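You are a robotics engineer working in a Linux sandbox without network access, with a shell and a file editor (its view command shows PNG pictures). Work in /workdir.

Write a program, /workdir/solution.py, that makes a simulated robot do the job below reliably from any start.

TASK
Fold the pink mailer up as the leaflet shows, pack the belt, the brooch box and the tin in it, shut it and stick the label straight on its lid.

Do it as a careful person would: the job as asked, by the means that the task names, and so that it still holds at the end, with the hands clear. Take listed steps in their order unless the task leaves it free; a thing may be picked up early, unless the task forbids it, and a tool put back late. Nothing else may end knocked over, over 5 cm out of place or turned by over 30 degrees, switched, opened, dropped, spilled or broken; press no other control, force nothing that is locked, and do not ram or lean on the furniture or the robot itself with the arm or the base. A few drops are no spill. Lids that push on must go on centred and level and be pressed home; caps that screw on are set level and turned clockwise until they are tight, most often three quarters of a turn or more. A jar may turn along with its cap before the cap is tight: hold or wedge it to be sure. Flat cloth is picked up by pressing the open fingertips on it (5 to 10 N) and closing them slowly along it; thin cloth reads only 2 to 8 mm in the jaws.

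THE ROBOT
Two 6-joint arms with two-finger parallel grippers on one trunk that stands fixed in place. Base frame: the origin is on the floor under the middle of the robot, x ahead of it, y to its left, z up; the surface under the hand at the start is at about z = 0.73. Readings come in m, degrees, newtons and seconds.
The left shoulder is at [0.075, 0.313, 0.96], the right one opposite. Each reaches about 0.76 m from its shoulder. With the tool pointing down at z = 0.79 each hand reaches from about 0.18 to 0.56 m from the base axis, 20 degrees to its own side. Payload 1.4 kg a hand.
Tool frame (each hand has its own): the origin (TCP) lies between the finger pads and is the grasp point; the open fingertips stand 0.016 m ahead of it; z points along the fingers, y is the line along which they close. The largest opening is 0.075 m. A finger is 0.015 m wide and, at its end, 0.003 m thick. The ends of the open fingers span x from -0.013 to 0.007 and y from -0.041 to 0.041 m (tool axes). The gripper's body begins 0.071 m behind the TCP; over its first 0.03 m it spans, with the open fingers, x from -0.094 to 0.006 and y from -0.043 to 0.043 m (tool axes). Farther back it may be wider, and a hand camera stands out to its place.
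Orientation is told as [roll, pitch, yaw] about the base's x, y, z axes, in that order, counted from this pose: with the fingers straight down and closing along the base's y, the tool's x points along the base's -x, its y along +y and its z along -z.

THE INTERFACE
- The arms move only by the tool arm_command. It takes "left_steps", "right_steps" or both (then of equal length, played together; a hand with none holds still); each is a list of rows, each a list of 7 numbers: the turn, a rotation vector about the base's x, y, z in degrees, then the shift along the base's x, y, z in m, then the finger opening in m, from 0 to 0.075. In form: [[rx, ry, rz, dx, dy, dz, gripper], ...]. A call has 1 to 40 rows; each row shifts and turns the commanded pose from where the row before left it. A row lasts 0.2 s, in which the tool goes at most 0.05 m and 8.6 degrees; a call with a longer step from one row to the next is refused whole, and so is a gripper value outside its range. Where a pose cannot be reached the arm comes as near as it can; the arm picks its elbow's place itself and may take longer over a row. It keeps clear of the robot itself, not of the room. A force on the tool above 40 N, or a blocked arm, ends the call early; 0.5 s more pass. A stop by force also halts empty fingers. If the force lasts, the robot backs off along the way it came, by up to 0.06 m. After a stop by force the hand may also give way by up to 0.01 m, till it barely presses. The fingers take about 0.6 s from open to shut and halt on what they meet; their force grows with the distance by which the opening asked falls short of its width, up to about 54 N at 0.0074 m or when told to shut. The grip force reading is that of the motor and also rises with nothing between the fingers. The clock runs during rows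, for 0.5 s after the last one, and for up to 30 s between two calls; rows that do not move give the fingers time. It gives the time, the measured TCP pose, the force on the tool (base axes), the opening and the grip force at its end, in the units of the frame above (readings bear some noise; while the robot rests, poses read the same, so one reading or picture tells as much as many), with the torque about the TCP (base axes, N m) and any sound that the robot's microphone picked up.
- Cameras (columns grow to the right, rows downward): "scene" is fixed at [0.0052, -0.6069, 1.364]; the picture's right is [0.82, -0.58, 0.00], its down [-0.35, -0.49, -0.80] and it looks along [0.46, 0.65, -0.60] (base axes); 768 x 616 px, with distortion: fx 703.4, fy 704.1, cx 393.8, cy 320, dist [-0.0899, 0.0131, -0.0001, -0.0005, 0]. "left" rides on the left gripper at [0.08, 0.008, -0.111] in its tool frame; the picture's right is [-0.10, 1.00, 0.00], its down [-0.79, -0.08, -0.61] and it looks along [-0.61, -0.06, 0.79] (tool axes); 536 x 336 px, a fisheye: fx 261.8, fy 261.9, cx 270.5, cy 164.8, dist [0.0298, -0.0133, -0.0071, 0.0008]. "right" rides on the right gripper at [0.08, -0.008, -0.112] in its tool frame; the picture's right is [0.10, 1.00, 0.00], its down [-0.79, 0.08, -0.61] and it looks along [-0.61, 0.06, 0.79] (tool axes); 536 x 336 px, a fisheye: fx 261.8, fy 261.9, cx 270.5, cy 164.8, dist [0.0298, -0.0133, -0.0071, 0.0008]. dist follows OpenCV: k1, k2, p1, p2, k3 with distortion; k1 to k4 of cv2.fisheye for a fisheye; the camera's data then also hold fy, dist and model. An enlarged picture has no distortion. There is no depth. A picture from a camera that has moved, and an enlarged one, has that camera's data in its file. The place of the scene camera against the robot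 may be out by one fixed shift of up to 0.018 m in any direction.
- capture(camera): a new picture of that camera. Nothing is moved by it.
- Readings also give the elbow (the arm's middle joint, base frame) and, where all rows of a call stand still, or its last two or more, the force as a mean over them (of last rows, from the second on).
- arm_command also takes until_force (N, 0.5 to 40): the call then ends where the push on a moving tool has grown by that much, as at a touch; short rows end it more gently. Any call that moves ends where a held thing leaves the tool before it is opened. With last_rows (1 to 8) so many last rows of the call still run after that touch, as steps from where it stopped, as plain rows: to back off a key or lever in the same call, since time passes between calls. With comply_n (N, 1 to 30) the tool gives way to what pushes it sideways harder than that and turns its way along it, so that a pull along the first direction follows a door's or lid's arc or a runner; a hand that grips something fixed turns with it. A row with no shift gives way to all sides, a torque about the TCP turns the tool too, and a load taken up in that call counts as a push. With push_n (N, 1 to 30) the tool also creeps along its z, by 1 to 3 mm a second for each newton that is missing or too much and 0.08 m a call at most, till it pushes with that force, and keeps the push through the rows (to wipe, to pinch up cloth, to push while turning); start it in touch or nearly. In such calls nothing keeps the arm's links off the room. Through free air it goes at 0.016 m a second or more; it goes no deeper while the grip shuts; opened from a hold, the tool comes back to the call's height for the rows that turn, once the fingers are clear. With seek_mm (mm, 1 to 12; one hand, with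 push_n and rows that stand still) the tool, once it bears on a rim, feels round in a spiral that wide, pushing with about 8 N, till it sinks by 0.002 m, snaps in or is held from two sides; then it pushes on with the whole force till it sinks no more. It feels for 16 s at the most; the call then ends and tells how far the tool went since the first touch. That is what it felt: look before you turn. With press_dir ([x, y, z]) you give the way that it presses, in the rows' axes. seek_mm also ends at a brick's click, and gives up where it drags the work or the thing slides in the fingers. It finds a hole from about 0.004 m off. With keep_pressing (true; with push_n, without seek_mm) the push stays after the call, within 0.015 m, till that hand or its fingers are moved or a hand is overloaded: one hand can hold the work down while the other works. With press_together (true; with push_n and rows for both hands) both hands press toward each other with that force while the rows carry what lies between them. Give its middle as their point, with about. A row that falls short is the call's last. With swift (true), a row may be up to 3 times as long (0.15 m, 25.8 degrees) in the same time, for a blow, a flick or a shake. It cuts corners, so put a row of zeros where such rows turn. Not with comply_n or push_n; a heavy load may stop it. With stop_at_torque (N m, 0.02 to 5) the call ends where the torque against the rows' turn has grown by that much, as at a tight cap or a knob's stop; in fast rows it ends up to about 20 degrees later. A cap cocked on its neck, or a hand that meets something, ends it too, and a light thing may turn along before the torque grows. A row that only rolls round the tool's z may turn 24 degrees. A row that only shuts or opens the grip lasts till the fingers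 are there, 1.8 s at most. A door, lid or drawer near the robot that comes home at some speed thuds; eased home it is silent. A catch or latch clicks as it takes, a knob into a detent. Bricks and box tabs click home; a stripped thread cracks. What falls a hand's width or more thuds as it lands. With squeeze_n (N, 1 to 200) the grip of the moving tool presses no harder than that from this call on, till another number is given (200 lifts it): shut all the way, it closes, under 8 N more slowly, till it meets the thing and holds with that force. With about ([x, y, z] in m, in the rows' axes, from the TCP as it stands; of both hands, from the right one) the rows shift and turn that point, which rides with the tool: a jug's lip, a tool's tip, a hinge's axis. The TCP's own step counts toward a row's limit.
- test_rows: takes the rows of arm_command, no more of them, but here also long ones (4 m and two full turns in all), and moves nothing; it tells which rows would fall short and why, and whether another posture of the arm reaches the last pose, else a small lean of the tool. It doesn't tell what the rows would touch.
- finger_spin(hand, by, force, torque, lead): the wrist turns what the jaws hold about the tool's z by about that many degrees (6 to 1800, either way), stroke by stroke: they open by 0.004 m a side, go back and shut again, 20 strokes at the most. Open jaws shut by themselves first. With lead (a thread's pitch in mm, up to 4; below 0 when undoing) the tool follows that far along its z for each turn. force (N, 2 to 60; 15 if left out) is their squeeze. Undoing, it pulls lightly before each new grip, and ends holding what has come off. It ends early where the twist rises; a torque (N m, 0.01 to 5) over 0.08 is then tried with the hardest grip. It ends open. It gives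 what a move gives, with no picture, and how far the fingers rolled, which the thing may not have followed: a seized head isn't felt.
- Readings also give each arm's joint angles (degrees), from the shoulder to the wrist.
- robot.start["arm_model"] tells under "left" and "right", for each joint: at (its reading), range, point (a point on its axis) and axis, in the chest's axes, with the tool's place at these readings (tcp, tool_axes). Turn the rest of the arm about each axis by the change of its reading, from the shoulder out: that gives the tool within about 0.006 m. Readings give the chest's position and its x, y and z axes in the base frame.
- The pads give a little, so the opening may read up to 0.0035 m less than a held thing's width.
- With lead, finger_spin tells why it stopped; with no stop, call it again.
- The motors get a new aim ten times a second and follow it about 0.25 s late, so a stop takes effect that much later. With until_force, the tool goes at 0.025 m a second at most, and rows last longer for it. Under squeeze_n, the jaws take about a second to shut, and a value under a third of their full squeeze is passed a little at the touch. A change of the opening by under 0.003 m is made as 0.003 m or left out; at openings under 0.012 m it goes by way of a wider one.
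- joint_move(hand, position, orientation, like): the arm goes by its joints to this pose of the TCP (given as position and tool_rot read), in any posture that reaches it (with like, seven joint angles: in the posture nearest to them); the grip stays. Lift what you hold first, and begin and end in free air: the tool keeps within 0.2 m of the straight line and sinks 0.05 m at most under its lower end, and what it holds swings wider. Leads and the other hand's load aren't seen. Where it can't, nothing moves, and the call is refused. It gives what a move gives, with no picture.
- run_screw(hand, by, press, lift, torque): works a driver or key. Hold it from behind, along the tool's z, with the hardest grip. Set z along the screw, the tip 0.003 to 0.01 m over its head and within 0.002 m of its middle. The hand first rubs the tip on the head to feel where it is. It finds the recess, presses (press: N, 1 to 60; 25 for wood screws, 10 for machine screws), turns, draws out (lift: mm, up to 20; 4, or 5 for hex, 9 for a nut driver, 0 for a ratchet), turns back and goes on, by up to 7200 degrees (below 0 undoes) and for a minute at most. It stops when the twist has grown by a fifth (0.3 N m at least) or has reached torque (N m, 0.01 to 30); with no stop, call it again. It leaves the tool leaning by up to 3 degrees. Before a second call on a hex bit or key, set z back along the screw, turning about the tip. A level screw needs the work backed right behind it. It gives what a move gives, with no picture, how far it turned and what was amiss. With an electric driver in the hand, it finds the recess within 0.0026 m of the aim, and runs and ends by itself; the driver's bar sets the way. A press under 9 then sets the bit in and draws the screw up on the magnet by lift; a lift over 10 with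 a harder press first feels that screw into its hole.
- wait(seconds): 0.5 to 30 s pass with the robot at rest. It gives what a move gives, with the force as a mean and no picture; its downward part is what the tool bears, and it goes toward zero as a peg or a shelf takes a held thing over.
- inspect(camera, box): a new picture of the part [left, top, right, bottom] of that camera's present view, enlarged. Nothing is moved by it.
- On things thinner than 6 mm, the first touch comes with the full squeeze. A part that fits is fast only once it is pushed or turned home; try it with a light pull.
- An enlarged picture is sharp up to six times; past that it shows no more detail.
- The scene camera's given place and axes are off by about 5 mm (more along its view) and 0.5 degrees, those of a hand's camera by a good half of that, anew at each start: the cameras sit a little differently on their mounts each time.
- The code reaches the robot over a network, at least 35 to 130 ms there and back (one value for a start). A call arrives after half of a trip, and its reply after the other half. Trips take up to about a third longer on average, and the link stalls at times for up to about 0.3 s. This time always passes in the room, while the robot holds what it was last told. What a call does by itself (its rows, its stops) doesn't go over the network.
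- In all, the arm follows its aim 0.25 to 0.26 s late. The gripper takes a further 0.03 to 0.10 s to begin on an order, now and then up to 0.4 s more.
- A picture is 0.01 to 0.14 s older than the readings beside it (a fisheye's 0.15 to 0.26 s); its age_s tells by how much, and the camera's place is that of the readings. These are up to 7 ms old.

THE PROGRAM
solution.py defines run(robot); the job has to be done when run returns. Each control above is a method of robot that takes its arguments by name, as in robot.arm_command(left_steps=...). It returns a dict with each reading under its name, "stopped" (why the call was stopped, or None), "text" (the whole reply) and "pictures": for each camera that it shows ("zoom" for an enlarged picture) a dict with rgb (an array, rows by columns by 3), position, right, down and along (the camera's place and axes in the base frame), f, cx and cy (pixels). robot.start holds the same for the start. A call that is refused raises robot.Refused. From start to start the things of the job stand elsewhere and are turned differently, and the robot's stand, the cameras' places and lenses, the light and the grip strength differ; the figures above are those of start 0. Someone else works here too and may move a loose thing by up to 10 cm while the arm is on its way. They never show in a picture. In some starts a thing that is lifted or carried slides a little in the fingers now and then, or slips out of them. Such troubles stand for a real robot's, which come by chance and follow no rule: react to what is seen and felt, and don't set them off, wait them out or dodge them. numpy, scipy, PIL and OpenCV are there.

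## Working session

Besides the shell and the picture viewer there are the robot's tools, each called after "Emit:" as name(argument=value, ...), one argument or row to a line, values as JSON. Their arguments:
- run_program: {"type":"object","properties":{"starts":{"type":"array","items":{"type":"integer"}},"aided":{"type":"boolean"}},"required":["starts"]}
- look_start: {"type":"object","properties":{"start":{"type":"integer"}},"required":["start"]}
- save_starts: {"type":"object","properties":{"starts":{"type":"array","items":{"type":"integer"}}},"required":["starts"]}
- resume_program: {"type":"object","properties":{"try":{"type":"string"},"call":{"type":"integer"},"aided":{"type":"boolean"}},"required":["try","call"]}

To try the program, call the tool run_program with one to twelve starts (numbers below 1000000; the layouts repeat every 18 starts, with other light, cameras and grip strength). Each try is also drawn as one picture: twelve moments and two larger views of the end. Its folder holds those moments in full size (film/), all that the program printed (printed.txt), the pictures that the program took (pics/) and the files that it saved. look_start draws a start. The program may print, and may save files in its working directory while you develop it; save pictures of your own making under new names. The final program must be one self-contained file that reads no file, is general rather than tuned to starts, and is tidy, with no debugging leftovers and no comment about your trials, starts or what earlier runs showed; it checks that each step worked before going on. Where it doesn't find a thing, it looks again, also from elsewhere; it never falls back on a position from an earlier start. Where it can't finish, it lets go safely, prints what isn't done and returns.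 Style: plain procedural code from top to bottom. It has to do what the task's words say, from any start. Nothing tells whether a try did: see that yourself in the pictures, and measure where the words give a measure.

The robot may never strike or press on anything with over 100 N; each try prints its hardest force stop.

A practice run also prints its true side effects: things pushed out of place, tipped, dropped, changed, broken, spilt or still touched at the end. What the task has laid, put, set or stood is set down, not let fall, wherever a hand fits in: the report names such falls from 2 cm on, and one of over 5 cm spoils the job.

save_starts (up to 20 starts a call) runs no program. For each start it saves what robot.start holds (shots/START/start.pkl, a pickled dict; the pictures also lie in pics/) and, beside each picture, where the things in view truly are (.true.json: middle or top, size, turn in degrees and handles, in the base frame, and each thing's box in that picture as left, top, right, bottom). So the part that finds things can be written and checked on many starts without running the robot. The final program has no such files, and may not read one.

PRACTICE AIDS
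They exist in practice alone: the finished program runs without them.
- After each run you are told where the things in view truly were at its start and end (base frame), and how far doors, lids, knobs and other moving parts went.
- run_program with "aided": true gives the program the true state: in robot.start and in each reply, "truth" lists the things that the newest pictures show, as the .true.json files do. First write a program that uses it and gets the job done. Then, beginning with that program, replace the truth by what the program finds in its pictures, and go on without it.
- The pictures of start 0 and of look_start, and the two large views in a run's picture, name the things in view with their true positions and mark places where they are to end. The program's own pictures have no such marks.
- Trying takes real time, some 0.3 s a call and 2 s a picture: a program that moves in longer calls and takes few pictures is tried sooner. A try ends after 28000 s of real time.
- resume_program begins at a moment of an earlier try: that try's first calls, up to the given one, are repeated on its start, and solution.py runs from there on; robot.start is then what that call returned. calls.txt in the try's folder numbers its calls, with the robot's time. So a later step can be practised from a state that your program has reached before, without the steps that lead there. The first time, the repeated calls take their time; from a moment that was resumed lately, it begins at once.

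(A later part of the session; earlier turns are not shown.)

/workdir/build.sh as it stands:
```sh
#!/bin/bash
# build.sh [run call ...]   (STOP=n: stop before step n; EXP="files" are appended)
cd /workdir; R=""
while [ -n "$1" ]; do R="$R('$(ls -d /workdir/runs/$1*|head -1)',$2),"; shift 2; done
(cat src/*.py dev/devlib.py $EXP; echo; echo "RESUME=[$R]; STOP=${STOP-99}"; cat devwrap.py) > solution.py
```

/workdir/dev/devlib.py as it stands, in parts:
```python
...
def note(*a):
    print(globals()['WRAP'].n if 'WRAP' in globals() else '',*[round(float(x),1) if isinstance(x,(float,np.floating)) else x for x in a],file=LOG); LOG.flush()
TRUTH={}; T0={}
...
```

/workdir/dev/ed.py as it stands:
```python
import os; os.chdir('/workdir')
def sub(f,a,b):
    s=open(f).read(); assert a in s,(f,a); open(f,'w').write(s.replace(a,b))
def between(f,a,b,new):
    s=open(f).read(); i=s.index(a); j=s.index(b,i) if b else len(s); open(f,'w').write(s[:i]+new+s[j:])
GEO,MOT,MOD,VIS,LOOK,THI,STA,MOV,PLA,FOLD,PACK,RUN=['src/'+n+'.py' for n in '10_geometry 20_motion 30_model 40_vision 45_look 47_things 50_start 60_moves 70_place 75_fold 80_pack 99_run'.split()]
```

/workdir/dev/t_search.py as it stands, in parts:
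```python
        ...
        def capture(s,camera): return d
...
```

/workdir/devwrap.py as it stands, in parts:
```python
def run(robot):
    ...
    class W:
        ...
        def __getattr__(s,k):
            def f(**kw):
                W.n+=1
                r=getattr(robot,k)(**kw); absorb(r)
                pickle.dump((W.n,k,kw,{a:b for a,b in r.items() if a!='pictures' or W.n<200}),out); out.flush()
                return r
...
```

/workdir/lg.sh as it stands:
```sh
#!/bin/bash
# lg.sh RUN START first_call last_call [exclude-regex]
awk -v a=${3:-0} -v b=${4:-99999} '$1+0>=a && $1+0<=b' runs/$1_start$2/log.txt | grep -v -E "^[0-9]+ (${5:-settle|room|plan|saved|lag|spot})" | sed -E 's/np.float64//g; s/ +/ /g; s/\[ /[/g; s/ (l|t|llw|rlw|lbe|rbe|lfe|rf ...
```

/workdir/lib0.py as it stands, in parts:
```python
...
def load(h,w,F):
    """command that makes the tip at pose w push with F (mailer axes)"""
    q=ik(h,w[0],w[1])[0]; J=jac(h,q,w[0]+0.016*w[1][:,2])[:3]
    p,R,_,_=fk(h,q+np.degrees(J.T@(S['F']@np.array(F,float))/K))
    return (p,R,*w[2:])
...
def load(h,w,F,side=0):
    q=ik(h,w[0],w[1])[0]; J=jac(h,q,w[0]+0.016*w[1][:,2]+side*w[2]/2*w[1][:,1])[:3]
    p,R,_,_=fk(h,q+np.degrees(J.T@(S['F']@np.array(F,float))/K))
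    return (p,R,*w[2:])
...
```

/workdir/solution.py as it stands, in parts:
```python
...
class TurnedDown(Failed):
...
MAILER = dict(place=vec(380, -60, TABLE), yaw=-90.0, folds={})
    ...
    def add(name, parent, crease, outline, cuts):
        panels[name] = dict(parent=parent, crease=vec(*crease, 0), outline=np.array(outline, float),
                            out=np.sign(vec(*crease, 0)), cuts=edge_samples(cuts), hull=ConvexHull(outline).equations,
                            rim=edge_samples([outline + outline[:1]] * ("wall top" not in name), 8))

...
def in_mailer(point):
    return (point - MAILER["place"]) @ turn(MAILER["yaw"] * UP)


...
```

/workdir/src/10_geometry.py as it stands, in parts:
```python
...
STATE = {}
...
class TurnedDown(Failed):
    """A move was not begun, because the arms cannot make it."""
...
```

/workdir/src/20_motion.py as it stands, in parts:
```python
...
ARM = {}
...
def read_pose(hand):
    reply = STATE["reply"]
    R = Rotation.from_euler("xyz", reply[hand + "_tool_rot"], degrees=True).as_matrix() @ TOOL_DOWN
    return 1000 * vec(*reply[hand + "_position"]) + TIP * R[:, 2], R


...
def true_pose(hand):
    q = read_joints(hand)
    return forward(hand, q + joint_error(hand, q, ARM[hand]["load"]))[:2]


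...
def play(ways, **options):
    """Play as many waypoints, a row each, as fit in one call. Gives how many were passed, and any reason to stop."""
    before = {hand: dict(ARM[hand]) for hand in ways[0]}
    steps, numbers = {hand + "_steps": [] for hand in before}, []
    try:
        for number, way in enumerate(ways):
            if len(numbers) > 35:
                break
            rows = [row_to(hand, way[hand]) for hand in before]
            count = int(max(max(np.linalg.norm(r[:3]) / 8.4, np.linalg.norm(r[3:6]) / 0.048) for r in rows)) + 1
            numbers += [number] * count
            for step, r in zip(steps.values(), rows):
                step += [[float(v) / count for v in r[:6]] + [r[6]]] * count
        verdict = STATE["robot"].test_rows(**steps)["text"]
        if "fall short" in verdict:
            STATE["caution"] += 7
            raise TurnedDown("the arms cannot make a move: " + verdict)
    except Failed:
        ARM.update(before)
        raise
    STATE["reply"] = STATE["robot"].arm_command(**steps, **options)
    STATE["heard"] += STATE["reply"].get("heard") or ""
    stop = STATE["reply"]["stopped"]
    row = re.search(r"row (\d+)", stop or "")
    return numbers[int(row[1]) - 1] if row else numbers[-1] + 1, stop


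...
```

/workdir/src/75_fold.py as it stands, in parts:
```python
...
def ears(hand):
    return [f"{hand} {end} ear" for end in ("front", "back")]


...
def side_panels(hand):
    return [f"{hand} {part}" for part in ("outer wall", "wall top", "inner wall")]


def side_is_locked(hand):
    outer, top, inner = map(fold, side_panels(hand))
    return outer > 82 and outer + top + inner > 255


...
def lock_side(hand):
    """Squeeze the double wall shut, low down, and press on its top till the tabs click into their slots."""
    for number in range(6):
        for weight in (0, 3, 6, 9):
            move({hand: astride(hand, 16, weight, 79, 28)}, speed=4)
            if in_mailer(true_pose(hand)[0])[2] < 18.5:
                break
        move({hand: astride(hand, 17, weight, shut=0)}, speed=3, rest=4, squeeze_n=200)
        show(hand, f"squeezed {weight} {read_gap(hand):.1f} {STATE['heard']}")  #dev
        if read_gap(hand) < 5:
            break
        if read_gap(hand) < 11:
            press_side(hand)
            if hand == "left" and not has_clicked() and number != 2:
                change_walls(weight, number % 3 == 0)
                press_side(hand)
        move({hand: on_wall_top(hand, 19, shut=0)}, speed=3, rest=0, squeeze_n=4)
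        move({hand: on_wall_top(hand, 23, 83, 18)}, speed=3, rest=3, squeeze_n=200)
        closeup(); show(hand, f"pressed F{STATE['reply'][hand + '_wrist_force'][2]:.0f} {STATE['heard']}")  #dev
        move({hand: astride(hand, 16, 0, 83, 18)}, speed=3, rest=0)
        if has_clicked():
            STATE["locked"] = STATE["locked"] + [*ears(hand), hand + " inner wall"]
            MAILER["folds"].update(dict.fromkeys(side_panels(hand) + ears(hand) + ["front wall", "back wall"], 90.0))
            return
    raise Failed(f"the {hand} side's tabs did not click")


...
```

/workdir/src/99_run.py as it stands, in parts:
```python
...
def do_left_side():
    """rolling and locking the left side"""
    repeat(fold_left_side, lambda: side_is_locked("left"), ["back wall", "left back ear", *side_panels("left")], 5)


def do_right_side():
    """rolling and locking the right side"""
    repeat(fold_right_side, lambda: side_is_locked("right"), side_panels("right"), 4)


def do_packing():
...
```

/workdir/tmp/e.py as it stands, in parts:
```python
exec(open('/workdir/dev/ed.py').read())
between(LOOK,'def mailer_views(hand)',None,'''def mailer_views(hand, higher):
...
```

View /workdir/runs/095_start71/film.png

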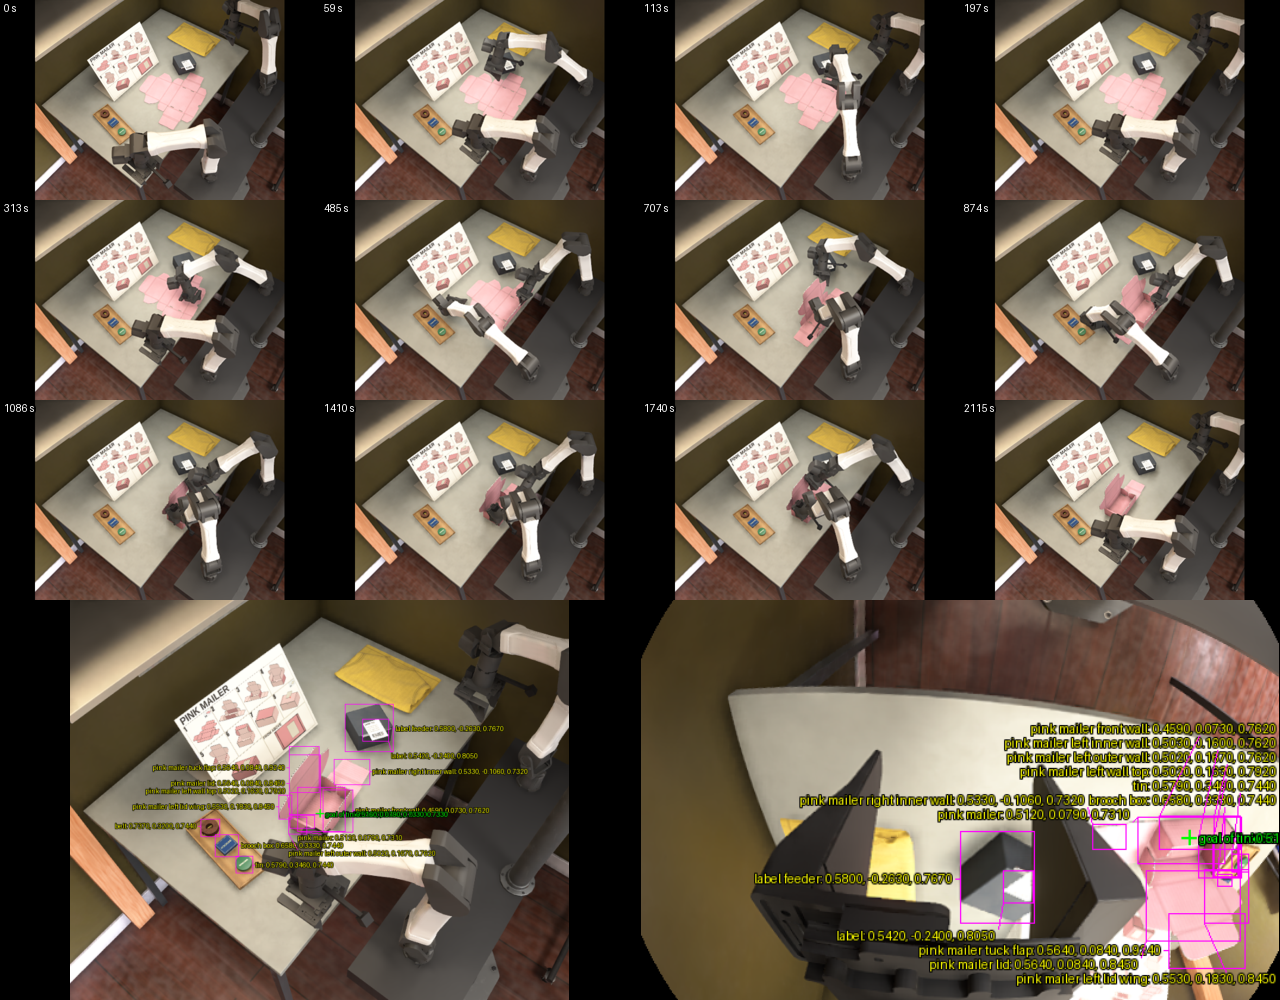

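```bash
cd /workdir && W=200 ./lg.sh 095 71 1155 1480 "settle|plan|saved|lag|spot|lock" | cut -c1-200; python3 - <<'E'
import pickle,glob,re,collections
C=collections.Counter()
for p in sorted(glob.glob('/workdir/runs/0[789]*/replies.pkl')):
    f=open(p,'rb')
    while 1:
        try: n,k,kw,rep=pickle.load(f)
        except Exception: break
        if 'heard' in rep.get('text','') or rep.get('heard'): C[k,rep.get('heard')]+=1
print(C)
E
```

```text
1155 TROUBLE the left side's tabs did not click
1191 LOOK 6 c=0.97 moved 1.7,0.5,5.4 bw:88 lbe:112 low:87 liw:78 | err 0.1,-0.9,0.9 !liw:78/87 !lwt:78/92 !lbe:112/90 | M[382 31 731] -87 t0 lbe=90 lfe=90 liw=87 low=90 lwt=92 rwt=1
1191 place 20.0 [376.1 28.4 730.7] -86.9 0
1213 pinched 2.0 r aim [84. 34.2 30.4] is [82.8 34.9 30.9] M[387 30 732] -84 t0 bw=90 fw=91 liw=87 rbe=92 rfe=91 rwt=1
1229 LOOK 3 c=0.93 moved -0.4,6.1,1.6 lfe:83 lbe:109 | err 0.2,-1.8,0.5 !liw:78/87 | M[389 32 734] -85 t2 bw=90 fw=91 liw=87 rbe=91 rfe=91 rwt=1
1229 room left 5.6
1235 opened 54.4 l aim [-75.3 12. 61.8] is [-67.5 16.9 67.3] M[389 32 734] -85 t2 bw=90 lbe=90 lfe=90 liw=88 low=90 lwt=92 rbe=91 rfe=91 rwt=1
1240 rolled 27.2 l aim [-65. 32. 22.7] is [-66.2 35.1 22.1] M[389 32 734] -85 t2 lbe=90 lfe=90 liw=88 low=90 lwt=92 rbe=91 rfe=91 rwt=1
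1248 squeezed 0 8.8 l aim [-84.5 32. 17. ] is [-83.2 32.1 15.8] M[405 33 732] -90 t0 lbe=90 lfe=90 liw=87 low=90 lwt=93 rbe=86 rfe=91 rwt=1
1262 room right 0.0
1270 pinched 0.0 r aim [38. -58.8 35.6] is [38.6 -59.4 35.1] M[413 38 735] -86 t2 bw=91 fw=89 lbe=90 lfe=90 liw=87 low=90 lwt=93 rfe=91
1270 TROUBLE the right hand did not get hold of the card
1306 LOOK 6 c=0.94 moved -2.9,24.6,-0.2 bw:89 lbe:112 low:86 liw:76 | err 0.1,-0.5,0.4 !liw:76/87 !lwt:76/92 !lfe:83/90 !lbe:112/90 | M[412 37 731] -85 t0 lbe=90 lfe=90 liw=87 low=90 lwt=92 rwt=1
1306 place 26.8 [406.5 33.9 730.7] -85.5 0
1324 pinched 2.0 r aim [84. 33.6 29.9] is [83.7 31.3 28.6] M[418 35 732] -84 t0 bw=91 fw=89 liw=87 rbe=91 rfe=91 rwt=1
1340 LOOK 3 c=0.90 moved -1.7,10.5,-2.7 lfe:82 lbe:112 | err 1.4,-2.2,0.6 !liw:76/87 !fw:82/89 | M[424 41 735] -88 t4 bw=91 fw=89 liw=87 rbe=87 rfe=91 rwt=1
1340 room left 24.6
1346 opened 53.7 l aim [-75.3 12. 61.8] is [-68.6 16.8 66.2] M[424 41 735] -88 t4 bw=91 lbe=90 lfe=90 liw=87 low=90 lwt=92 rbe=87 rfe=90 rwt=1
1351 rolled 28.6 l aim [-65. 32. 22.7] is [-65.3 33.8 21.1] M[424 41 735] -88 t3 lbe=90 lfe=90 liw=87 low=90 lwt=92 rbe=87 rfe=90 rwt=1
1359 squeezed 0 8.8 l aim [-84.5 32. 17. ] is [-81.8 33.6 16.4] M[440 39 732] -93 t0 lbe=90 lfe=90 liw=87 low=90 lwt=94 rbe=85 rfe=90 rwt=1
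1373 room right 37.0
1379 TROUBLE something is in the right hand's way
1412 LOOK 6 c=0.90 moved -20.6,34.7,1.6 bw:89 lbe:120 low:88 liw:76 | err -0.7,0.6,0.3 !liw:76/87 !lwt:76/92 !lfe:82/90 !fw:82/91 !lbe:120/90 | M[455 61 731] -86 t0 fw=91 lbe=90 lfe=90 liw=87 low=90 l
1412 place 92.0 [451. 58.2 730.7] -86.6 0
1436 pinched 2.0 r aim [84. 33.4 29.8] is [83.8 34.1 31. ] M[460 59 732] -84 t0 bw=91 fw=91 liw=87 rbe=92 rfe=90
1452 LOOK 3 c=0.88 moved 3.0,9.2,2.3 lfe:78 lbe:120 | err 2.7,1.8,2.6 !liw:76/87 !fw:82/91 | M[463 62 735] -86 t4 bw=91 fw=91 liw=87 rbe=90 rfe=90
1452 room left 110.1
1458 opened 54.1 l aim [-75.3 12. 61.8] is [-69.3 15.7 65.7] M[463 62 735] -86 t4 bw=91 lbe=90 lfe=90 liw=87 low=90 lwt=92 rbe=90 rfe=90
1463 rolled 29.2 l aim [-65. 32. 22.7] is [-65.4 35.3 21.5] M[463 62 735] -86 t4 lbe=90 lfe=90 liw=87 low=90 lwt=92 rbe=90 rfe=90
1471 squeezed 0 8.8 l aim [-84.5 32. 17. ] is [-83.4 35.4 17.2] M[477 61 732] -88 t1 lbe=90 lfe=90 liw=88 low=90 lwt=93 rbe=86 rfe=90
Counter({('arm_command', 'click, click'): 93})
```

```bash
cd /workdir && for d in runs/089_start* runs/092_start* runs/095_start*; do echo -n "${d: -11} "; grep -E "^[0-9]+ (lock|squeezed|pressed|changed)" $d/log.txt | python3 -c "
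import sys,re
o=[];done=set()
for l in sys.stdin:
    h=re.search(r' ([lr]) aim',l)[1]
    if 'changed' in l: o.append('CH'); continue
    if h in done: continue
    t=re.search(h+r'wt=(\d+)',l); i=re.search(h+r'iw=(\d+)',l)
    o.append(h+l.split()[1][0]+(f'{t[1]}/{i[1]}' if t and i else '?')+'*'*l.count('click'))
    if 'click' in l: done.add(h)
print(' '.join(o)[:170])"; done
```

```text
089_start49 ls72/108 ll80/100** rs77/104 rl86/94**
089_start51 ls76/104 ll90/90** rs70/110 rl83/97**
089_start52 ls73/107 ll82/98** rs75/105 rl82/98**
089_start53 ls72/108 ll84/97** rs75/105 rl80/100**
089_start54 ls72/108 ll81/99** rs72/108 rl83/98**
089_start55 ls72/108 ll82/99** rs74/106 rl84/96**
089_start58 ls74/106 ll81/100** rs73/107 rl82/99**
089_start59 ls72/108 ll81/100** rs70/110 rl82/98**
089_start60 ls75/105 ll84/96** rs75/105 rl82/98**
089_start61 ls71/109 ll76/105 ll81/99** rs70/110 rl85/96**
089_start62 ls75/105 ll83/97** rs72/108 rl85/96**
089_start63 ls72/108 ll81/100** rs71/109 rp90/89**
092_start64 ls70/110 ll74/106 ll80/100** rs110/8 rl109/10 rl109/10 rl109/10 rp? rs111/9 rl111/9 rl112/9 rl112/9 rs? rl? rl? rl? rp? rs? rl? rl? rl? rp? rs? rl? rl? rl? rp? rs? rl? rl
092_start65 ls70/110 ll82/98** rs75/105 rl83/98**
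092_start66 ls76/105 ll81/100** rs72/109 rl84/97**
092_start67 ls71/109 ll83/98** rs71/109 rl80/100**
092_start68 ls77/103 ll81/99** rs71/109 rl82/99**
092_start69 
092_start70 ls70/110 ll80/100** rs74/107 rl74/106 rl74/106 rl75/105 rp90/89**
092_start71 
092_start72 ls76/104 ll82/99** rs98/1 rl98/1 rs104/70 rl107/70 rl107/72 rl105/78 rp104/79 rs102/81 rl102/80 rl103/80 rl103/80 rp100/83 rs100/83 rl101/82 rl101/82 rl101/82 rp101/82 rs
092_start73 ls74/107 ll81/99** rs102/19 rp103/19 rs90/32 rp93/29 rs75/47 rp83/40 rs70/51 rp77/46 rs64/57 rp75/48 rs62/59 rp74/49 rs38/10 rl38/10 rl38/10 rl38/10 rp38/10 rs38/10 rl38/
092_start74 ls73/107 ll83/97** rs72/108 rl82/99**
092_start75 ls70/110 ll71/109 ll75/106 ll78/102 CH ll80/100** rs75/105 rl81/99**
095_start64 ls71/109 ll79/101 ll82/99** rs? rs1/2 rs1/1
095_start66 ls71/109 ll80/100** rs75/105 rl81/100**
095_start69 ls71/109 ll80/100** rs71/109 rl82/98**
095_start71 ls70/110 ll80/100 ll81/99 ll89/91 CH ll89/91 ll90/91 ll90/91 lp90/89 ls91/89 ll91/89 ll91/89 ll91/89 CH ll91/90 ll91/90 ll91/90 lp91/89 ls92/88 ll92/88 ll92/88 ll92/88 lp
095_start72 ls71/109 ll79/101 ll83/97** rs72/108 rl73/108 rl73/107 rl74/106 rp91/88**
095_start75 ls70/110 ll72/108 ll76/104 ll81/99** rs73/107 rl81/99**
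095_start76 ls69/111 ll71/109 ll74/106 ll78/103 CH ll80/100** rs75/105 rl85/96**
095_start77 ls77/103 ll81/99** rs70/110 rl83/98**
095_start78 ls72/108 ll81/99** rs71/109 rl83/98**
095_start79 ls75/106 ll82/98** rs70/110 rl82/98**
095_start80 ls71/109 ll82/99** rs75/105 rl84/96**
095_start81 ls72/108 ll80/100** rs76/104 rl81/99**
```

```bash
cd /workdir && cp -r src old/src_095 && cat src/10_geometry.py | sed -n 1,75p && python3 - <<'E'
exec(open('/workdir/dev/ed.py').read())
sub(FOLD,'''    outer, top, inner = map(fold, side_panels(hand))
    return outer > 82 and outer + top + inner > 255
''','''    """A side that is not locked springs open when the hands let go."""
    outer, top, inner = map(fold, side_panels(hand))
    return outer > 82 and top + inner > 135


def note_locked(hand):
    STATE["locked"] = STATE["locked"] + [*ears(hand), hand + " inner wall"]
    MAILER["folds"].update(dict.fromkeys(side_panels(hand) + ears(hand) + ["front wall", "back wall"], 90.0))
''')
sub(FOLD,'''            STATE["locked"] = STATE["locked"] + [*ears(hand), hand + " inner wall"]
            MAILER["folds"].update(dict.fromkeys(side_panels(hand) + ears(hand) + ["front wall", "back wall"], 90.0))
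            return
''','''            return note_locked(hand)
''')
sub(FOLD,'for number in range(6):\n        for weight','for number in range(5):\n        for weight')
sub(RUN,'''["back wall", "left back ear", *side_panels("left")], 5)
''','''["back wall", "left back ear", *side_panels("left")], 5)
    note_locked("left")
''')
sub(RUN,'''side_panels("right"), 4)
''','''side_panels("right"), 4)
    note_locked("right")
''')
sub(MOT,'''        verdict = STATE["robot"].test_rows(**steps)["text"]
        if "fall short" in verdict:
            STATE["caution"] += 7
            raise TurnedDown("the arms cannot make a move: " + verdict)
''','''        trial = STATE["robot"].test_rows(**steps)
        if "fall short" in trial["text"]:
            STATE["caution"] += 7
            raise TurnedDown("the arms cannot make a move: " + trial["text"])
''')
sub(MOT,'''    STATE["heard"] += STATE["reply"].get("heard") or ""
''','''    STATE["heard"] += "".join(reply.get("heard") or "" for reply in (trial, STATE["reply"]))
    odd(trial, STATE["reply"], before)  #dev
''')
E
cat >> dev/devlib.py <<'E'
def odd(trial,rep,hands):
    if trial.get('heard'): note('ODD trial heard',trial['heard'])
    for l in rep['text'].splitlines():
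        if not re.match(r'(time|left_|right_|chest|left joints|right joints|stops so far|head pan|heard|stopped in|truth)',l): note('ODD',l[:400])
    if globals().get('TRACE'):
        for h in hands: note('  tr',h[0],(read_pose(h)[0]-ARM[h]['command'][0]).round(),'at',in_mailer(true_pose(h)[0]).round(),'F',rep[h+'_wrist_force'],ARM[h]['q'].round(),TRUTH.get('label',{}).get('centre'))
E
sed -i 's/or W.n<200/or W.n<0/' devwrap.py; echo "TRACE=1" > dev/e_trace.py; EXP=dev/e_trace.py STOP=7 ./build.sh 095_start64 870
```

```text
"""Fold a roll-end mailer, pack three things in it, shut it and label it.

Lengths are in millimetres and angles in degrees, except where the robot is spoken to.
The mailer's own frame has its origin on the table under the middle of its base,
X to the right, Y toward the lid and Z up.
"""
import re
from itertools import islice, product

import cv2
import numpy as np
from scipy.optimize import least_squares
from scipy.spatial import ConvexHull
from scipy.spatial.transform import Rotation

HANDS = ("left", "right")
X_AXIS, Y_AXIS, UP = np.eye(3)
STATE = {}


class Failed(Exception):
    """A step did not work."""


class TurnedDown(Failed):
    """A move was not begun, because the arms cannot make it."""


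def attempt(step, *arguments):
    """Do a step and tell whether it worked."""
    try:
        step(*arguments)
    except (Failed, STATE["robot"].Refused) as trouble:
        print("Trouble:", trouble)
        note("TROUBLE", trouble)  #dev
        return False
    return True


# ---------------------------------------------------------------- small geometry

def sin(a):
    return np.sin(np.radians(a))


def cos(a):
    return np.cos(np.radians(a))


def vec(*v):
    return np.array(v, float)


def unit(v):
    v = np.asarray(v, float)
    return v / np.linalg.norm(v, axis=-1, keepdims=True)


def dot(a, b):
    return (a * b).sum(-1, keepdims=True)


def cross(a, b):
    return a[..., [1, 2, 0]] * b[..., [2, 0, 1]] - a[..., [2, 0, 1]] * b[..., [1, 2, 0]]


def angle_of(x, y):
    return np.degrees(np.arctan2(y, x))


def skew(v):
    return vec([0, -v[2], v[1]], [v[2], 0, -v[0]], [-v[1], v[0], 0])


def turn(rotvec):
```

Emit:
resume_program(
  try="095_start64",
  call=870,
  aided=true,
)

```text
start 64: the program ran to its end; ended at 1171 s after 102 calls; force stops 0; side effects: none; picture: runs/096_start64/film.png
truly, at the start (base frame, m): pink mailer middle [0.33, -0.008, 0.731], turned -109.0 degrees; belt middle [0.605, 0.311, 0.744], turned 79.0 degrees; pink mailer inside top [0.334, -0.009, 0.733], turned -109.0 degrees; brooch box middle [0.526, 0.326, 0.744], turned 83.0 degrees; tin middle [0.448, 0.341, 0.744], turned 79.0 degrees; label middle [0.421, -0.247, 0.805], turned -110.0 degrees; label feeder middle [0.464, -0.262, 0.767], turned -110.0 degrees; yellow t-shirt middle [0.585, -0.525, 0.736], its own corners (two of the hem, then the upper outer ends) [[0.419, -0.649, 0.732], [0.751, -0.649, 0.732], [0.654, -0.546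, 0.735], [0.516, -0.541, 0.735]], the middle of its top edge [0.585, -0.625, 0.736], 51% lying open; pink mailer right inner wall middle [0.268, -0.183, 0.731], turned to 0.0 degrees (shut 90.0, open 0.0); pink mailer right lid wing middle [0.455, -0.157, 0.731], turned to 0.0 degrees (shut 90.0, open 0.0); pink mailer right wall top middle [0.279, -0.152, 0.731], turned to 0.0 degrees (shut 90.0, open 0.0); pink mailer right back ear middle [0.372, -0.138, 0.731], turned to 0.0 degrees (shut 90.0, open 0.0); pink mailer right outer wall middle [0.29, -0.12, 0.731], turned to -0.0 degrees (shut 90.0, open 0.0); order tray middle [0.526, 0.326, 0.736], turned 79.0 degrees
truly, at the end (base frame, m): pink mailer middle [0.352, -0.009, 0.731], turned -84.0 degrees; belt middle [0.605, 0.311, 0.744], turned 79.0 degrees; pink mailer inside top [0.356, -0.008, 0.733], turned -84.0 degrees; brooch box middle [0.526, 0.326, 0.744], turned 83.0 degrees; tin middle [0.448, 0.341, 0.744], turned 79.0 degrees; label middle [0.421, -0.247, 0.805], turned -110.0 degrees; label feeder middle [0.464, -0.262, 0.767], turned -110.0 degrees; pink mailer left lid wing middle [0.398, 0.096, 0.845], turned to -0.7 degrees (shut 90.0, open 0.0); pink mailer left wall top middle [0.343, 0.076, 0.793], turned to 88.0 degrees (shut 90.0, open 0.0); order tray middle [0.526, 0.326, 0.736], turned 79.0 degrees; pink mailer right lid wing middle [0.418, -0.102, 0.845], turned to 0.4 degrees (shut 90.0, open 0.0); pink mailer right wall top middle [0.361, -0.093, 0.792], turned to 90.8 degrees (shut 90.0, open 0.0); pink mailer left outer wall middle [0.343, 0.08, 0.762], turned to 89.5 degrees (shut 90.0, open 0.0); pink mailer left inner wall middle [0.344, 0.072, 0.763], turned to 91.4 degrees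 (shut 90.0, open 0.0); pink mailer right outer wall middle [0.361, -0.097, 0.762], turned to 89.5 degrees (shut 90.0, open 0.0); pink mailer right inner wall middle [0.36, -0.089, 0.762], turned to 88.5 degrees (shut 90.0, open 0.0)
truly, parts that move: pink mailer right inner wall turns from 90 (shut) to 0 (open) degrees: 0 at the start, 0 to 106.4 on the way, 88.5 at the end; pink mailer right lid wing turns from 90 (shut) to 0 (open) degrees: 0 at the start, 0 to 1.2 on the way, 0.4 at the end; pink mailer right wall top turns from 90 (shut) to 0 (open) degrees: 0 at the start, -0.8 to 98.2 on the way, 90.8 at the end; pink mailer right back ear turns from 90 (shut) to 0 (open) degrees: 0 at the start, -13.1 to 157 on the way, 89.5 at the end; pink mailer right outer wall turns from 90 (shut) to 0 (open) degrees: -0 at the start, -0.3 to 90.4 on the way, 89.5 at the end; pink mailer left inner wall turns from 90 (shut) to 0 (open) degrees: 0 at the start, 0 to 109.2 on the way, 91.4 at the end; pink mailer left front ear turns from 90 (shut) to 0 (open) degrees: -0 at the start, -8.1 to 161.7 on the way, 89.5 at the end; pink mailer left wall top turns from 90 (shut) to 0 (open) degrees: 0 at the start, -0.2 to 89.3 on the way, 88 at the end
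```

```bash
cd /workdir; awk '$1+0>=870 && $1+0<=930' runs/096_start64/log.txt | cut -c1-220
```

```text
870 ===== 6 do_right_side t=1029 real=388
872   tr l [ 2. -2.  2.] at [-133.   21.  112.] F [-2.6, 2.3, 1.5] [ 30.   5. 136.   2. 111.  23.] [0.421, -0.247, 0.805]
874   tr l [ 2. -2.  2.] at [-83.  35.  80.] F [-3.3, 1.5, 1.8] [ 36.  15. 139. -18. 113.  28.] [0.421, -0.247, 0.805]
876   tr l [ 2. -2. -0.] at [-82.  36.  83.] F [0.5, -0.7, -1.5] [ 36.  15. 139. -18. 113.  28.] [0.421, -0.247, 0.805]
878   tr l [ 3. -2.  1.] at [-85.  32.  80.] F [2.8, -1.9, 0.1] [ 36.  15. 139. -18. 113.  28.] [0.421, -0.247, 0.805]
878 settle left 2 [ 0.3 -0.8  0.3]
880   tr l [ 4. -3.  3.] at [-86.  32.  14.] F [0.1, 0.8, 0.5] [ 36.  30. 141. -36. 113.  28.] [0.421, -0.247, 0.805]
882   tr l [ 3. -1.  1.] at [-84.  34.  15.] F [0.3, 1.1, 0.5] [ 38.  30. 140. -33. 116.  27.] [0.421, -0.247, 0.805]
882 place 11.5 [350.  -60.  730.4] -90.0 0
884   tr l [ 3. -1.  2.] at [21.  7. 17.] F [0.2, -0.1, -0.1] [ 53.  36. 125. -16. 125.  41.] [0.421, -0.247, 0.805]
886   tr l [ 43. -38.  42.] at [-79.  35.  16.] F [2.3, 1.3, 9.8] [ 53.  36. 125. -15. 125.  41.] [0.421, -0.247, 0.805]
888   tr r [ 3.  1. -0.] at [ 83. -29. 175.] F [0.6, 0.4, 0.4] [ 24.   2. 115.  50.  77. -20.] [0.421, -0.247, 0.805]
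891   tr r [ 2.  1. -0.] at [141.  29. 188.] F [-1.7, 0.5, -1.1] [  8.   4. 112.  58.  64. -93.] [0.421, -0.247, 0.805]
894   tr r [-0.  2. -1.] at [ 27. -26. 268.] F [0.8, 1.6, 1.3] [ 57.   8.  96.  72. 116. -68.] [0.421, -0.247, 0.805]
897   tr r [ 3. -0.  1.] at [ 319. -100.  211.] F [1.9, -0.5, 0.3] [-20.  -5. 115.  73.  92. -17.] [0.421, -0.247, 0.805]
898 LOOK 3 c=0.92 moved 1.6,3.3,0.4 | err -0.6,-2.2,1.3 | M[349 -73 732] -92 t0 bw=89 fw=88 lbe=90 lfe=90 liw=92 llw=-1 low=90 lwt=89 rbe=88
898 room right 11.2
900   tr r [4. 1. 1.] at [260.  -8.  72.] F [-0.5, 0.0, 1.9] [-21.  13. 133.  24.  65.  -9.] [0.421, -0.247, 0.805]
902   tr r [ 1.  2. -0.] at [239.  -1.  48.] F [-1.3, -0.2, 2.0] [-21.  18. 138.  10.  57.  -7.] [0.421, -0.247, 0.805]
904   tr l [ 2. -1. -2.] at [-89.  32.  16.] F [0.6, -1.0, 4.1] [ 49.  34. 135. -33. 116.  43.] [0.421, -0.247, 0.805]
905 rocked l aim [-89.5  29.2  16.1] is [-89.4  31.6  15.9] M[346 -69 751] -92 t13 bw=89 fw=88 lbe=90 lfe=90 liw=92 llw=-1 low=90 lwt=89 rwt=1
907   tr r [ 2. -0.  1.] at [201.  -2.  24.] F [1.1, -0.8, -0.6] [-13.  22. 144.  -4.  60.   2.] [0.421, -0.247, 0.805]
909   tr l [ 42. -37.  43.] at [-81.  32.  16.] F [1.2, 0.4, 9.7] [ 53.  36. 125. -15. 125.  41.] [0.421, -0.247, 0.805]
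909   tr r [ 0. -3. -4.] at [196.   0.  41.] F [0.3, -1.9, -1.2] [-12.  18. 144.  -1.  60.   4.] [0.421, -0.247, 0.805]
911   tr r [-0. -0.  1.] at [75. 13. 75.] F [-0.3, -2.5, 2.6] [ 20.   8. 149. -15.  87.  31.] [0.421, -0.247, 0.805]
911 opened 65.5 r aim [81.4 15.  74.5] is [75.2 12.5 75. ] M[349 -71 732] -91 t0 bw=89 lbe=90 lfe=90 liw=91 llw=-1 low=90 lwt=89 rbe=90 riw=11 row=90 rwt=53
913   tr r [5. 8. 6.] at [71. 15. 58.] F [1.0, 0.0, 1.6] [ 24.  12. 152. -26.  93.  33.] [0.421, -0.247, 0.805]
915   tr r [7. 2. 7.] at [75. 41. 29.] F [-0.8, -0.9, 1.7] [ 33.  26. 149. -35. 115.  28.] [0.421, -0.247, 0.805]
916 rolled 27.3 r aim [65.  32.  22.7] is [61.4 40.8 30. ] M[349 -71 731] -91 t0 lbe=90 lfe=90 liw=91 low=90 lwt=89 rbe=89 rfe=89 riw=55 row=89 rwt=98
918   tr r [9. 2. 8.] at [75. 42. 24.] F [-0.6, -1.5, 2.9] [ 33.  27. 149. -37. 115.  28.] [0.421, -0.247, 0.805]
920   tr r [20. 10. 16.] at [75. 38. 20.] F [0.3, -0.2, 2.9] [ 33.  27. 149. -37. 115.  28.] [0.421, -0.247, 0.805]
922   tr r [32. 19. 23.] at [75. 34. 16.] F [1.0, 1.2, 2.4] [ 33.  27. 149. -37. 115.  28.] [0.421, -0.247, 0.805]
924   tr r [27. 14. 19.] at [82. 33. 17.] F [0.5, -1.4, 3.8] [ 34.  27. 149. -35. 117.  26.] [0.421, -0.247, 0.805]
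924 squeezed 6 8.5  r aim [84.5 32.  17. ] is [82.  33.4 17.1] M[348 -71 731] -91 t0 lbe=90 lfe=90 liw=91 low=90 lwt=89 rbe=90 rfe=90 riw=106 row=90 rwt=74
926   tr r [27. 14. 19.] at [82. 33. 17.] F [0.4, -0.3, 4.4] [ 34.  27. 149. -35. 117.  26.] [0.421, -0.247, 0.805]
928   tr r [41. 23. 35.] at [82. 35. 17.] F [-1.8, -1.5, 18.8] [ 34.  29. 149. -36. 117.  26.] [0.421, -0.247, 0.805]
928 lock 13 9.3 F19 click, click r aim [84.5 32.  12. ] is [82.5 34.6 16.7] M[348 -71 731] -91 t0 lbe=90 lfe=90 liw=91 low=90 lwt=89 rbe=90 rfe=90 riw=92 row=90 rwt=89
930   tr r [63. 36. 46.] at [82. 34. 17.] F [0.2, -1.6, 24.8] [ 34.  29. 149. -36. 117.  26.] [0.421, -0.247, 0.805]
```

```bash
cd /workdir && cat > solution.py <<'E'
def run(robot):
    print("\n".join(l[:500] for l in robot.start["text"].splitlines() if "truth" not in l))
    print([(t["name"], t["centre"]) for t in robot.start.get("truth", []) if "label" in t["name"]])
    r = robot.capture(camera="scene")
    print([(t["name"], t["centre"]) for t in r.get("truth", []) if "label" in t["name"]])
    robot.capture(camera="right")
    robot.inspect(camera="scene", box=[200, 200, 650, 560])
E
```

```text
(no output)
```

Emit:
resume_program(
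  try="095_start64",
  call=915,
  aided=true,
)

```text
start 64: the program ran to its end; ended at 1084 s after 3 calls; force stops 0; side effects: order box left side is still touched; order box left inner is still touched; order box left roll is still touched; picture: runs/097_start64/film.png
truly, at the start (base frame, m): pink mailer middle [0.33, -0.008, 0.731], turned -109.0 degrees; belt middle [0.605, 0.311, 0.744], turned 79.0 degrees; pink mailer inside top [0.334, -0.009, 0.733], turned -109.0 degrees; brooch box middle [0.526, 0.326, 0.744], turned 83.0 degrees; tin middle [0.448, 0.341, 0.744], turned 79.0 degrees; label middle [0.421, -0.247, 0.805], turned -110.0 degrees; label feeder middle [0.464, -0.262, 0.767], turned -110.0 degrees; yellow t-shirt middle [0.585, -0.525, 0.736], its own corners (two of the hem, then the upper outer ends) [[0.419, -0.649, 0.732], [0.751, -0.649, 0.732], [0.654, -0.546, 0.735], [0.516, -0.541, 0.735]], the middle of its top edge [0.585, -0.625, 0.736], 51% lying open; pink mailer right inner wall middle [0.268, -0.183, 0.731], turned to 0.0 degrees (shut 90.0, open 0.0); pink mailer right lid wing middle [0.455, -0.157, 0.731], turned to 0.0 degrees (shut 90.0, open 0.0); pink mailer right wall top middle [0.279, -0.152, 0.731], turned to 0.0 degrees (shut 90.0, open 0.0); pink mailer right back ear middle [0.372, -0.138, 0.731], turned to 0.0 degrees (shut 90.0, open 0.0); pink mailer right outer wall middle [0.29, -0.12, 0.731], turned to -0.0 degrees (shut 90.0, open 0.0); order tray middle [0.526, 0.326, 0.736], turned 79.0 degrees
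truly, at the end (base frame, m): pink mailer middle [0.347, -0.073, 0.732], turned -92.0 degrees; belt middle [0.605, 0.311, 0.744], turned 79.0 degrees; pink mailer inside top [0.351, -0.073, 0.734], turned -92.0 degrees; brooch box middle [0.526, 0.326, 0.744], turned 83.0 degrees; tin middle [0.448, 0.341, 0.744], turned 79.0 degrees; label middle [0.421, -0.247, 0.805], turned -110.0 degrees; pink mailer left outer wall middle [0.349, 0.015, 0.762], turned to 90.0 degrees (shut 90.0, open 0.0); pink mailer left inner wall middle [0.349, 0.009, 0.763], turned to 91.0 degrees (shut 90.0, open 0.0); pink mailer left wall top middle [0.349, 0.012, 0.793], turned to 89.5 degrees (shut 90.0, open 0.0); pink mailer right lid wing middle [0.4, -0.173, 0.847], turned to 0.4 degrees (shut 90.0, open 0.0); pink mailer right front ear middle [0.313, -0.157, 0.763], turned to 89.8 degrees (shut 90.0, open 0.0); pink mailer back wall middle [0.401, -0.075, 0.763], turned to 88.8 degrees (shut 90.0, open 0.0); pink mailer right back ear middle [0.375, -0.159, 0.763], turned to 88.5 degrees (shut 90.0, open 0.0); pink mailer lid middle [0.403, -0.074, 0.846], turned to -0.2 degrees (shut 90.0, open 0.0); pink mailer left lid wing middle [0.407, 0.026, 0.845], turned to -0.7 degrees (shut 90.0, open 0.0); pink mailer front wall middle [0.292, -0.071, 0.763], turned to 88.0 degrees (shut 90.0, open 0.0)
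truly, parts that move: pink mailer right inner wall turns from 90 (shut) to 0 (open) degrees: 0 at the start, 0 to 8.1 on the way, 8.1 at the end; pink mailer right lid wing turns from 90 (shut) to 0 (open) degrees: 0 at the start, 0 to 0.4 on the way, 0.4 at the end; pink mailer right wall top turns from 90 (shut) to 0 (open) degrees: 0 at the start, 0 to 9 on the way, 9 at the end; pink mailer right back ear turns from 90 (shut) to 0 (open) degrees: 0 at the start, 0 to 88.7 on the way, 88.5 at the end; pink mailer right outer wall turns from 90 (shut) to 0 (open) degrees: -0 at the start, -0.2 to 25.7 on the way, 25.7 at the end; pink mailer left lid wing turns from 90 (shut) to 0 (open) degrees: -0.8 at the start, -0.8 to -0.7 on the way, -0.7 at the end; pink mailer left wall top turns from 90 (shut) to 0 (open) degrees: 88 at the start, 88 to 89.5 on the way, 89.5 at the end; pink mailer left outer wall turns from 90 (shut) to 0 (open) degrees: 89.5 at the start, 89.5 to 90.2 on the way, 90 at the end
time: 1083.4
left_position: [0.3631, 0.0036, 0.7553]
left_tool_rot: [-2.2, -46.8, -1.3]
left_wrist_force: [1.7, -0.5, 10.4]
left_wrist_torque: [0.02, 0.21, 0.02]
left_finger_gap: 0.0085
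left_grasp_force: 59.4
left_joint angles: [53.6, 36.4, 0.0, 123.9, -15.1, 123.5, 40.5]
left_elbow: [0.1651, 0.1579, 1.1732]
right_position: [0.3479, -0.15, 0.8395]
right_tool_rot: [27.4, -34.5, -19.2]
right_wrist_force: [-2.5, -2.3, 0.5]
right_wrist_torque: [-0.01, -0.07, 0.07]
right_finger_gap: 0.066
right_grasp_force: 0.0
right_joint angles: [23.1, -1.3, 0.0, 151.8, -13.5, 89.9, 33.7]
right_elbow: [0.073, -0.2949, 1.2239]
right joints allow a turn about the tool's z of: [80.0, -70.0]
chest position: [-0.0002, -0.0, 0.9601]
chest axes: [[1.0, 0.0, 0.0001], [0.0, 1.0, 0.0], [-0.0001, 0.0, 1.0]]
[('label', [0.421, -0.247, 0.805])]
[('label', [0.421, -0.247, 0.805])]
```

```bash
cd /workdir && ls runs/097_start64/pics; cat > solution.py <<'E'
def run(robot):
    print("\n".join(l[:500] for l in robot.start["text"].splitlines() if "truth" not in l and not l.startswith(("left_","chest"))))
    robot.capture(camera="right")
    robot.inspect(camera="scene", box=[200, 200, 650, 560])
E
```

```text
975_scene.json
975_scene.png
976_right.json
976_right.png
977_zoom.json
977_zoom.png
```

Emit:
resume_program(
  try="095_start64",
  call=904,
)

```text
start 64: the program ran to its end; ended at 1067 s after 2 calls; force stops 0; side effects: order box left side is still touched; order box left inner is still touched; order box left roll is still touched; picture: runs/098_start64/film.png
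truly, at the start (base frame, m): pink mailer middle [0.33, -0.008, 0.731], turned -109.0 degrees; belt middle [0.605, 0.311, 0.744], turned 79.0 degrees; pink mailer inside top [0.334, -0.009, 0.733], turned -109.0 degrees; brooch box middle [0.526, 0.326, 0.744], turned 83.0 degrees; tin middle [0.448, 0.341, 0.744], turned 79.0 degrees; label middle [0.421, -0.247, 0.805], turned -110.0 degrees; label feeder middle [0.464, -0.262, 0.767], turned -110.0 degrees; yellow t-shirt middle [0.585, -0.525, 0.736], its own corners (two of the hem, then the upper outer ends) [[0.419, -0.649, 0.732], [0.751, -0.649, 0.732], [0.654, -0.546, 0.735], [0.516, -0.541, 0.735]], the middle of its top edge [0.585, -0.625, 0.736], 51% lying open; pink mailer right inner wall middle [0.268, -0.183, 0.731], turned to 0.0 degrees (shut 90.0, open 0.0); pink mailer right lid wing middle [0.455, -0.157, 0.731], turned to 0.0 degrees (shut 90.0, open 0.0); pink mailer right wall top middle [0.279, -0.152, 0.731], turned to 0.0 degrees (shut 90.0, open 0.0); pink mailer right back ear middle [0.372, -0.138, 0.731], turned to 0.0 degrees (shut 90.0, open 0.0); pink mailer right outer wall middle [0.29, -0.12, 0.731], turned to -0.0 degrees (shut 90.0, open 0.0); order tray middle [0.526, 0.326, 0.736], turned 79.0 degrees
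truly, at the end (base frame, m): pink mailer middle [0.349, -0.073, 0.732], turned -91.0 degrees; belt middle [0.605, 0.311, 0.744], turned 79.0 degrees; pink mailer inside top [0.353, -0.073, 0.733], turned -91.0 degrees; brooch box middle [0.526, 0.326, 0.744], turned 83.0 degrees; tin middle [0.448, 0.341, 0.744], turned 79.0 degrees; label middle [0.421, -0.247, 0.805], turned -110.0 degrees; pink mailer left back ear middle [0.382, 0.011, 0.761], turned to 89.5 degrees (shut 90.0, open 0.0); pink mailer left outer wall middle [0.351, 0.015, 0.762], turned to 90.0 degrees (shut 90.0, open 0.0); pink mailer left inner wall middle [0.351, 0.009, 0.763], turned to 91.3 degrees (shut 90.0, open 0.0); pink mailer left wall top middle [0.351, 0.012, 0.793], turned to 89.3 degrees (shut 90.0, open 0.0); pink mailer back wall middle [0.404, -0.074, 0.762], turned to 88.8 degrees (shut 90.0, open 0.0); pink mailer left lid wing middle [0.408, 0.025, 0.845], turned to -0.7 degrees (shut 90.0, open 0.0); pink mailer front wall middle [0.294, -0.072, 0.762], turned to 88.0 degrees (shut 90.0, open 0.0); pink mailer lid middle [0.406, -0.074, 0.845], turned to -0.2 degrees (shut 90.0, open 0.0); pink mailer right inner wall middle [0.345, -0.259, 0.733], turned to 0.4 degrees (shut 90.0, open 0.0); pink mailer right wall top middle [0.346, -0.226, 0.732], turned to 0.9 degrees (shut 90.0, open 0.0)
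truly, parts that move: pink mailer right inner wall turns from 90 (shut) to 0 (open) degrees: 0 at the start, 0 to 0.4 on the way, 0.4 at the end; pink mailer right lid wing turns from 90 (shut) to 0 (open) degrees: 0 at the start, 0 to 0.4 on the way, 0.4 at the end; pink mailer right wall top turns from 90 (shut) to 0 (open) degrees: 0 at the start, 0 to 1.1 on the way, 0.9 at the end; pink mailer right back ear turns from 90 (shut) to 0 (open) degrees: 0 at the start, 0 to 88.7 on the way, 88.5 at the end; pink mailer right outer wall turns from 90 (shut) to 0 (open) degrees: -0 at the start, -0 to -0 on the way, -0 at the end; pink mailer left lid wing turns from 90 (shut) to 0 (open) degrees: -0.8 at the start, -0.8 to -0.7 on the way, -0.7 at the end; pink mailer left wall top turns from 90 (shut) to 0 (open) degrees: 88 at the start, 88 to 89.3 on the way, 89.3 at the end; pink mailer left outer wall turns from 90 (shut) to 0 (open) degrees: 89.5 at the start, 89.5 to 90 on the way, 90 at the end
time: 1066.4
right_position: [0.323, -0.3316, 0.8368]
right_tool_rot: [24.2, -19.4, -16.7]
right_wrist_force: [1.9, -0.3, 1.3]
right_wrist_torque: [-0.06, 0.08, -0.01]
right_finger_gap: 0.0
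right_grasp_force: 40.4
right_joint angles: [-21.9, 3.3, 0.0, 139.3, 20.3, 64.2, -5.5]
right_elbow: [0.093, -0.3129, 1.2239]
right joints allow a turn about the tool's z of: [130.0, -120.0]
```

Emit:
resume_program(
  try="095_start64",
  call=906,
)

```text
start 64: the program ran to its end; ended at 1069 s after 2 calls; force stops 0; side effects: order box left side is still touched; order box left inner is still touched; order box left roll is still touched; picture: runs/099_start64/film.png
truly, at the start (base frame, m): pink mailer middle [0.33, -0.008, 0.731], turned -109.0 degrees; belt middle [0.605, 0.311, 0.744], turned 79.0 degrees; pink mailer inside top [0.334, -0.009, 0.733], turned -109.0 degrees; brooch box middle [0.526, 0.326, 0.744], turned 83.0 degrees; tin middle [0.448, 0.341, 0.744], turned 79.0 degrees; label middle [0.421, -0.247, 0.805], turned -110.0 degrees; label feeder middle [0.464, -0.262, 0.767], turned -110.0 degrees; yellow t-shirt middle [0.585, -0.525, 0.736], its own corners (two of the hem, then the upper outer ends) [[0.419, -0.649, 0.732], [0.751, -0.649, 0.732], [0.654, -0.546, 0.735], [0.516, -0.541, 0.735]], the middle of its top edge [0.585, -0.625, 0.736], 51% lying open; pink mailer right inner wall middle [0.268, -0.183, 0.731], turned to 0.0 degrees (shut 90.0, open 0.0); pink mailer right lid wing middle [0.455, -0.157, 0.731], turned to 0.0 degrees (shut 90.0, open 0.0); pink mailer right wall top middle [0.279, -0.152, 0.731], turned to 0.0 degrees (shut 90.0, open 0.0); pink mailer right back ear middle [0.372, -0.138, 0.731], turned to 0.0 degrees (shut 90.0, open 0.0); pink mailer right outer wall middle [0.29, -0.12, 0.731], turned to -0.0 degrees (shut 90.0, open 0.0); order tray middle [0.526, 0.326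, 0.736], turned 79.0 degrees
truly, at the end (base frame, m): pink mailer middle [0.349, -0.073, 0.732], turned -91.0 degrees; belt middle [0.605, 0.311, 0.744], turned 79.0 degrees; brooch box middle [0.526, 0.326, 0.744], turned 83.0 degrees; tin middle [0.448, 0.341, 0.744], turned 79.0 degrees; label middle [0.421, -0.247, 0.805], turned -110.0 degrees; pink mailer left back ear middle [0.382, 0.011, 0.761], turned to 89.5 degrees (shut 90.0, open 0.0); pink mailer left outer wall middle [0.351, 0.015, 0.762], turned to 90.0 degrees (shut 90.0, open 0.0); pink mailer left inner wall middle [0.351, 0.009, 0.763], turned to 91.3 degrees (shut 90.0, open 0.0); pink mailer left wall top middle [0.351, 0.012, 0.793], turned to 89.3 degrees (shut 90.0, open 0.0); pink mailer left front ear middle [0.32, 0.013, 0.761], turned to 89.5 degrees (shut 90.0, open 0.0); pink mailer back wall middle [0.404, -0.074, 0.762], turned to 88.8 degrees (shut 90.0, open 0.0); pink mailer left lid wing middle [0.408, 0.025, 0.845], turned to -0.7 degrees (shut 90.0, open 0.0); pink mailer right inner wall middle [0.345, -0.259, 0.733], turned to 0.4 degrees (shut 90.0, open 0.0); pink mailer front wall middle [0.294, -0.072, 0.762], turned to 88.0 degrees (shut 90.0, open 0.0); pink mailer lid middle [0.406, -0.074, 0.845], turned to -0.2 degrees (shut 90.0, open 0.0); pink mailer right wall top middle [0.346, -0.226, 0.732], turned to 0.9 degrees (shut 90.0, open 0.0)
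truly, parts that move: pink mailer right inner wall turns from 90 (shut) to 0 (open) degrees: 0 at the start, 0 to 0.4 on the way, 0.4 at the end; pink mailer right lid wing turns from 90 (shut) to 0 (open) degrees: 0 at the start, 0 to 0 on the way, 0 at the end; pink mailer right wall top turns from 90 (shut) to 0 (open) degrees: 0 at the start, 0 to 0.9 on the way, 0.9 at the end; pink mailer right back ear turns from 90 (shut) to 0 (open) degrees: 0 at the start, 0 to 0 on the way, 0 at the end; pink mailer right outer wall turns from 90 (shut) to 0 (open) degrees: -0 at the start, -0 to -0 on the way, -0 at the end; pink mailer left outer wall turns from 90 (shut) to 0 (open) degrees: 90 at the start, 90 to 90 on the way, 90 at the end; pink mailer left inner wall turns from 90 (shut) to 0 (open) degrees: 91.3 at the start, 91.3 to 91.3 on the way, 91.3 at the end; pink mailer left wall top turns from 90 (shut) to 0 (open) degrees: 89.3 at the start, 89.3 to 89.3 on the way, 89.3 at the end
time: 1068.5
right_position: [0.3285, -0.3108, 0.8164]
right_tool_rot: [34.2, -24.8, -20.9]
right_wrist_force: [0.3, 0.4, 1.4]
right_wrist_torque: [-0.05, 0.03, 0.0]
right_finger_gap: 0.0
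right_grasp_force: 40.4
right_joint angles: [-22.8, 6.0, 0.0, 148.4, 2.0, 55.1, -2.0]
right_elbow: [0.104, -0.3179, 1.2229]
right joints allow a turn about the tool's z of: [130.0, -120.0]
```

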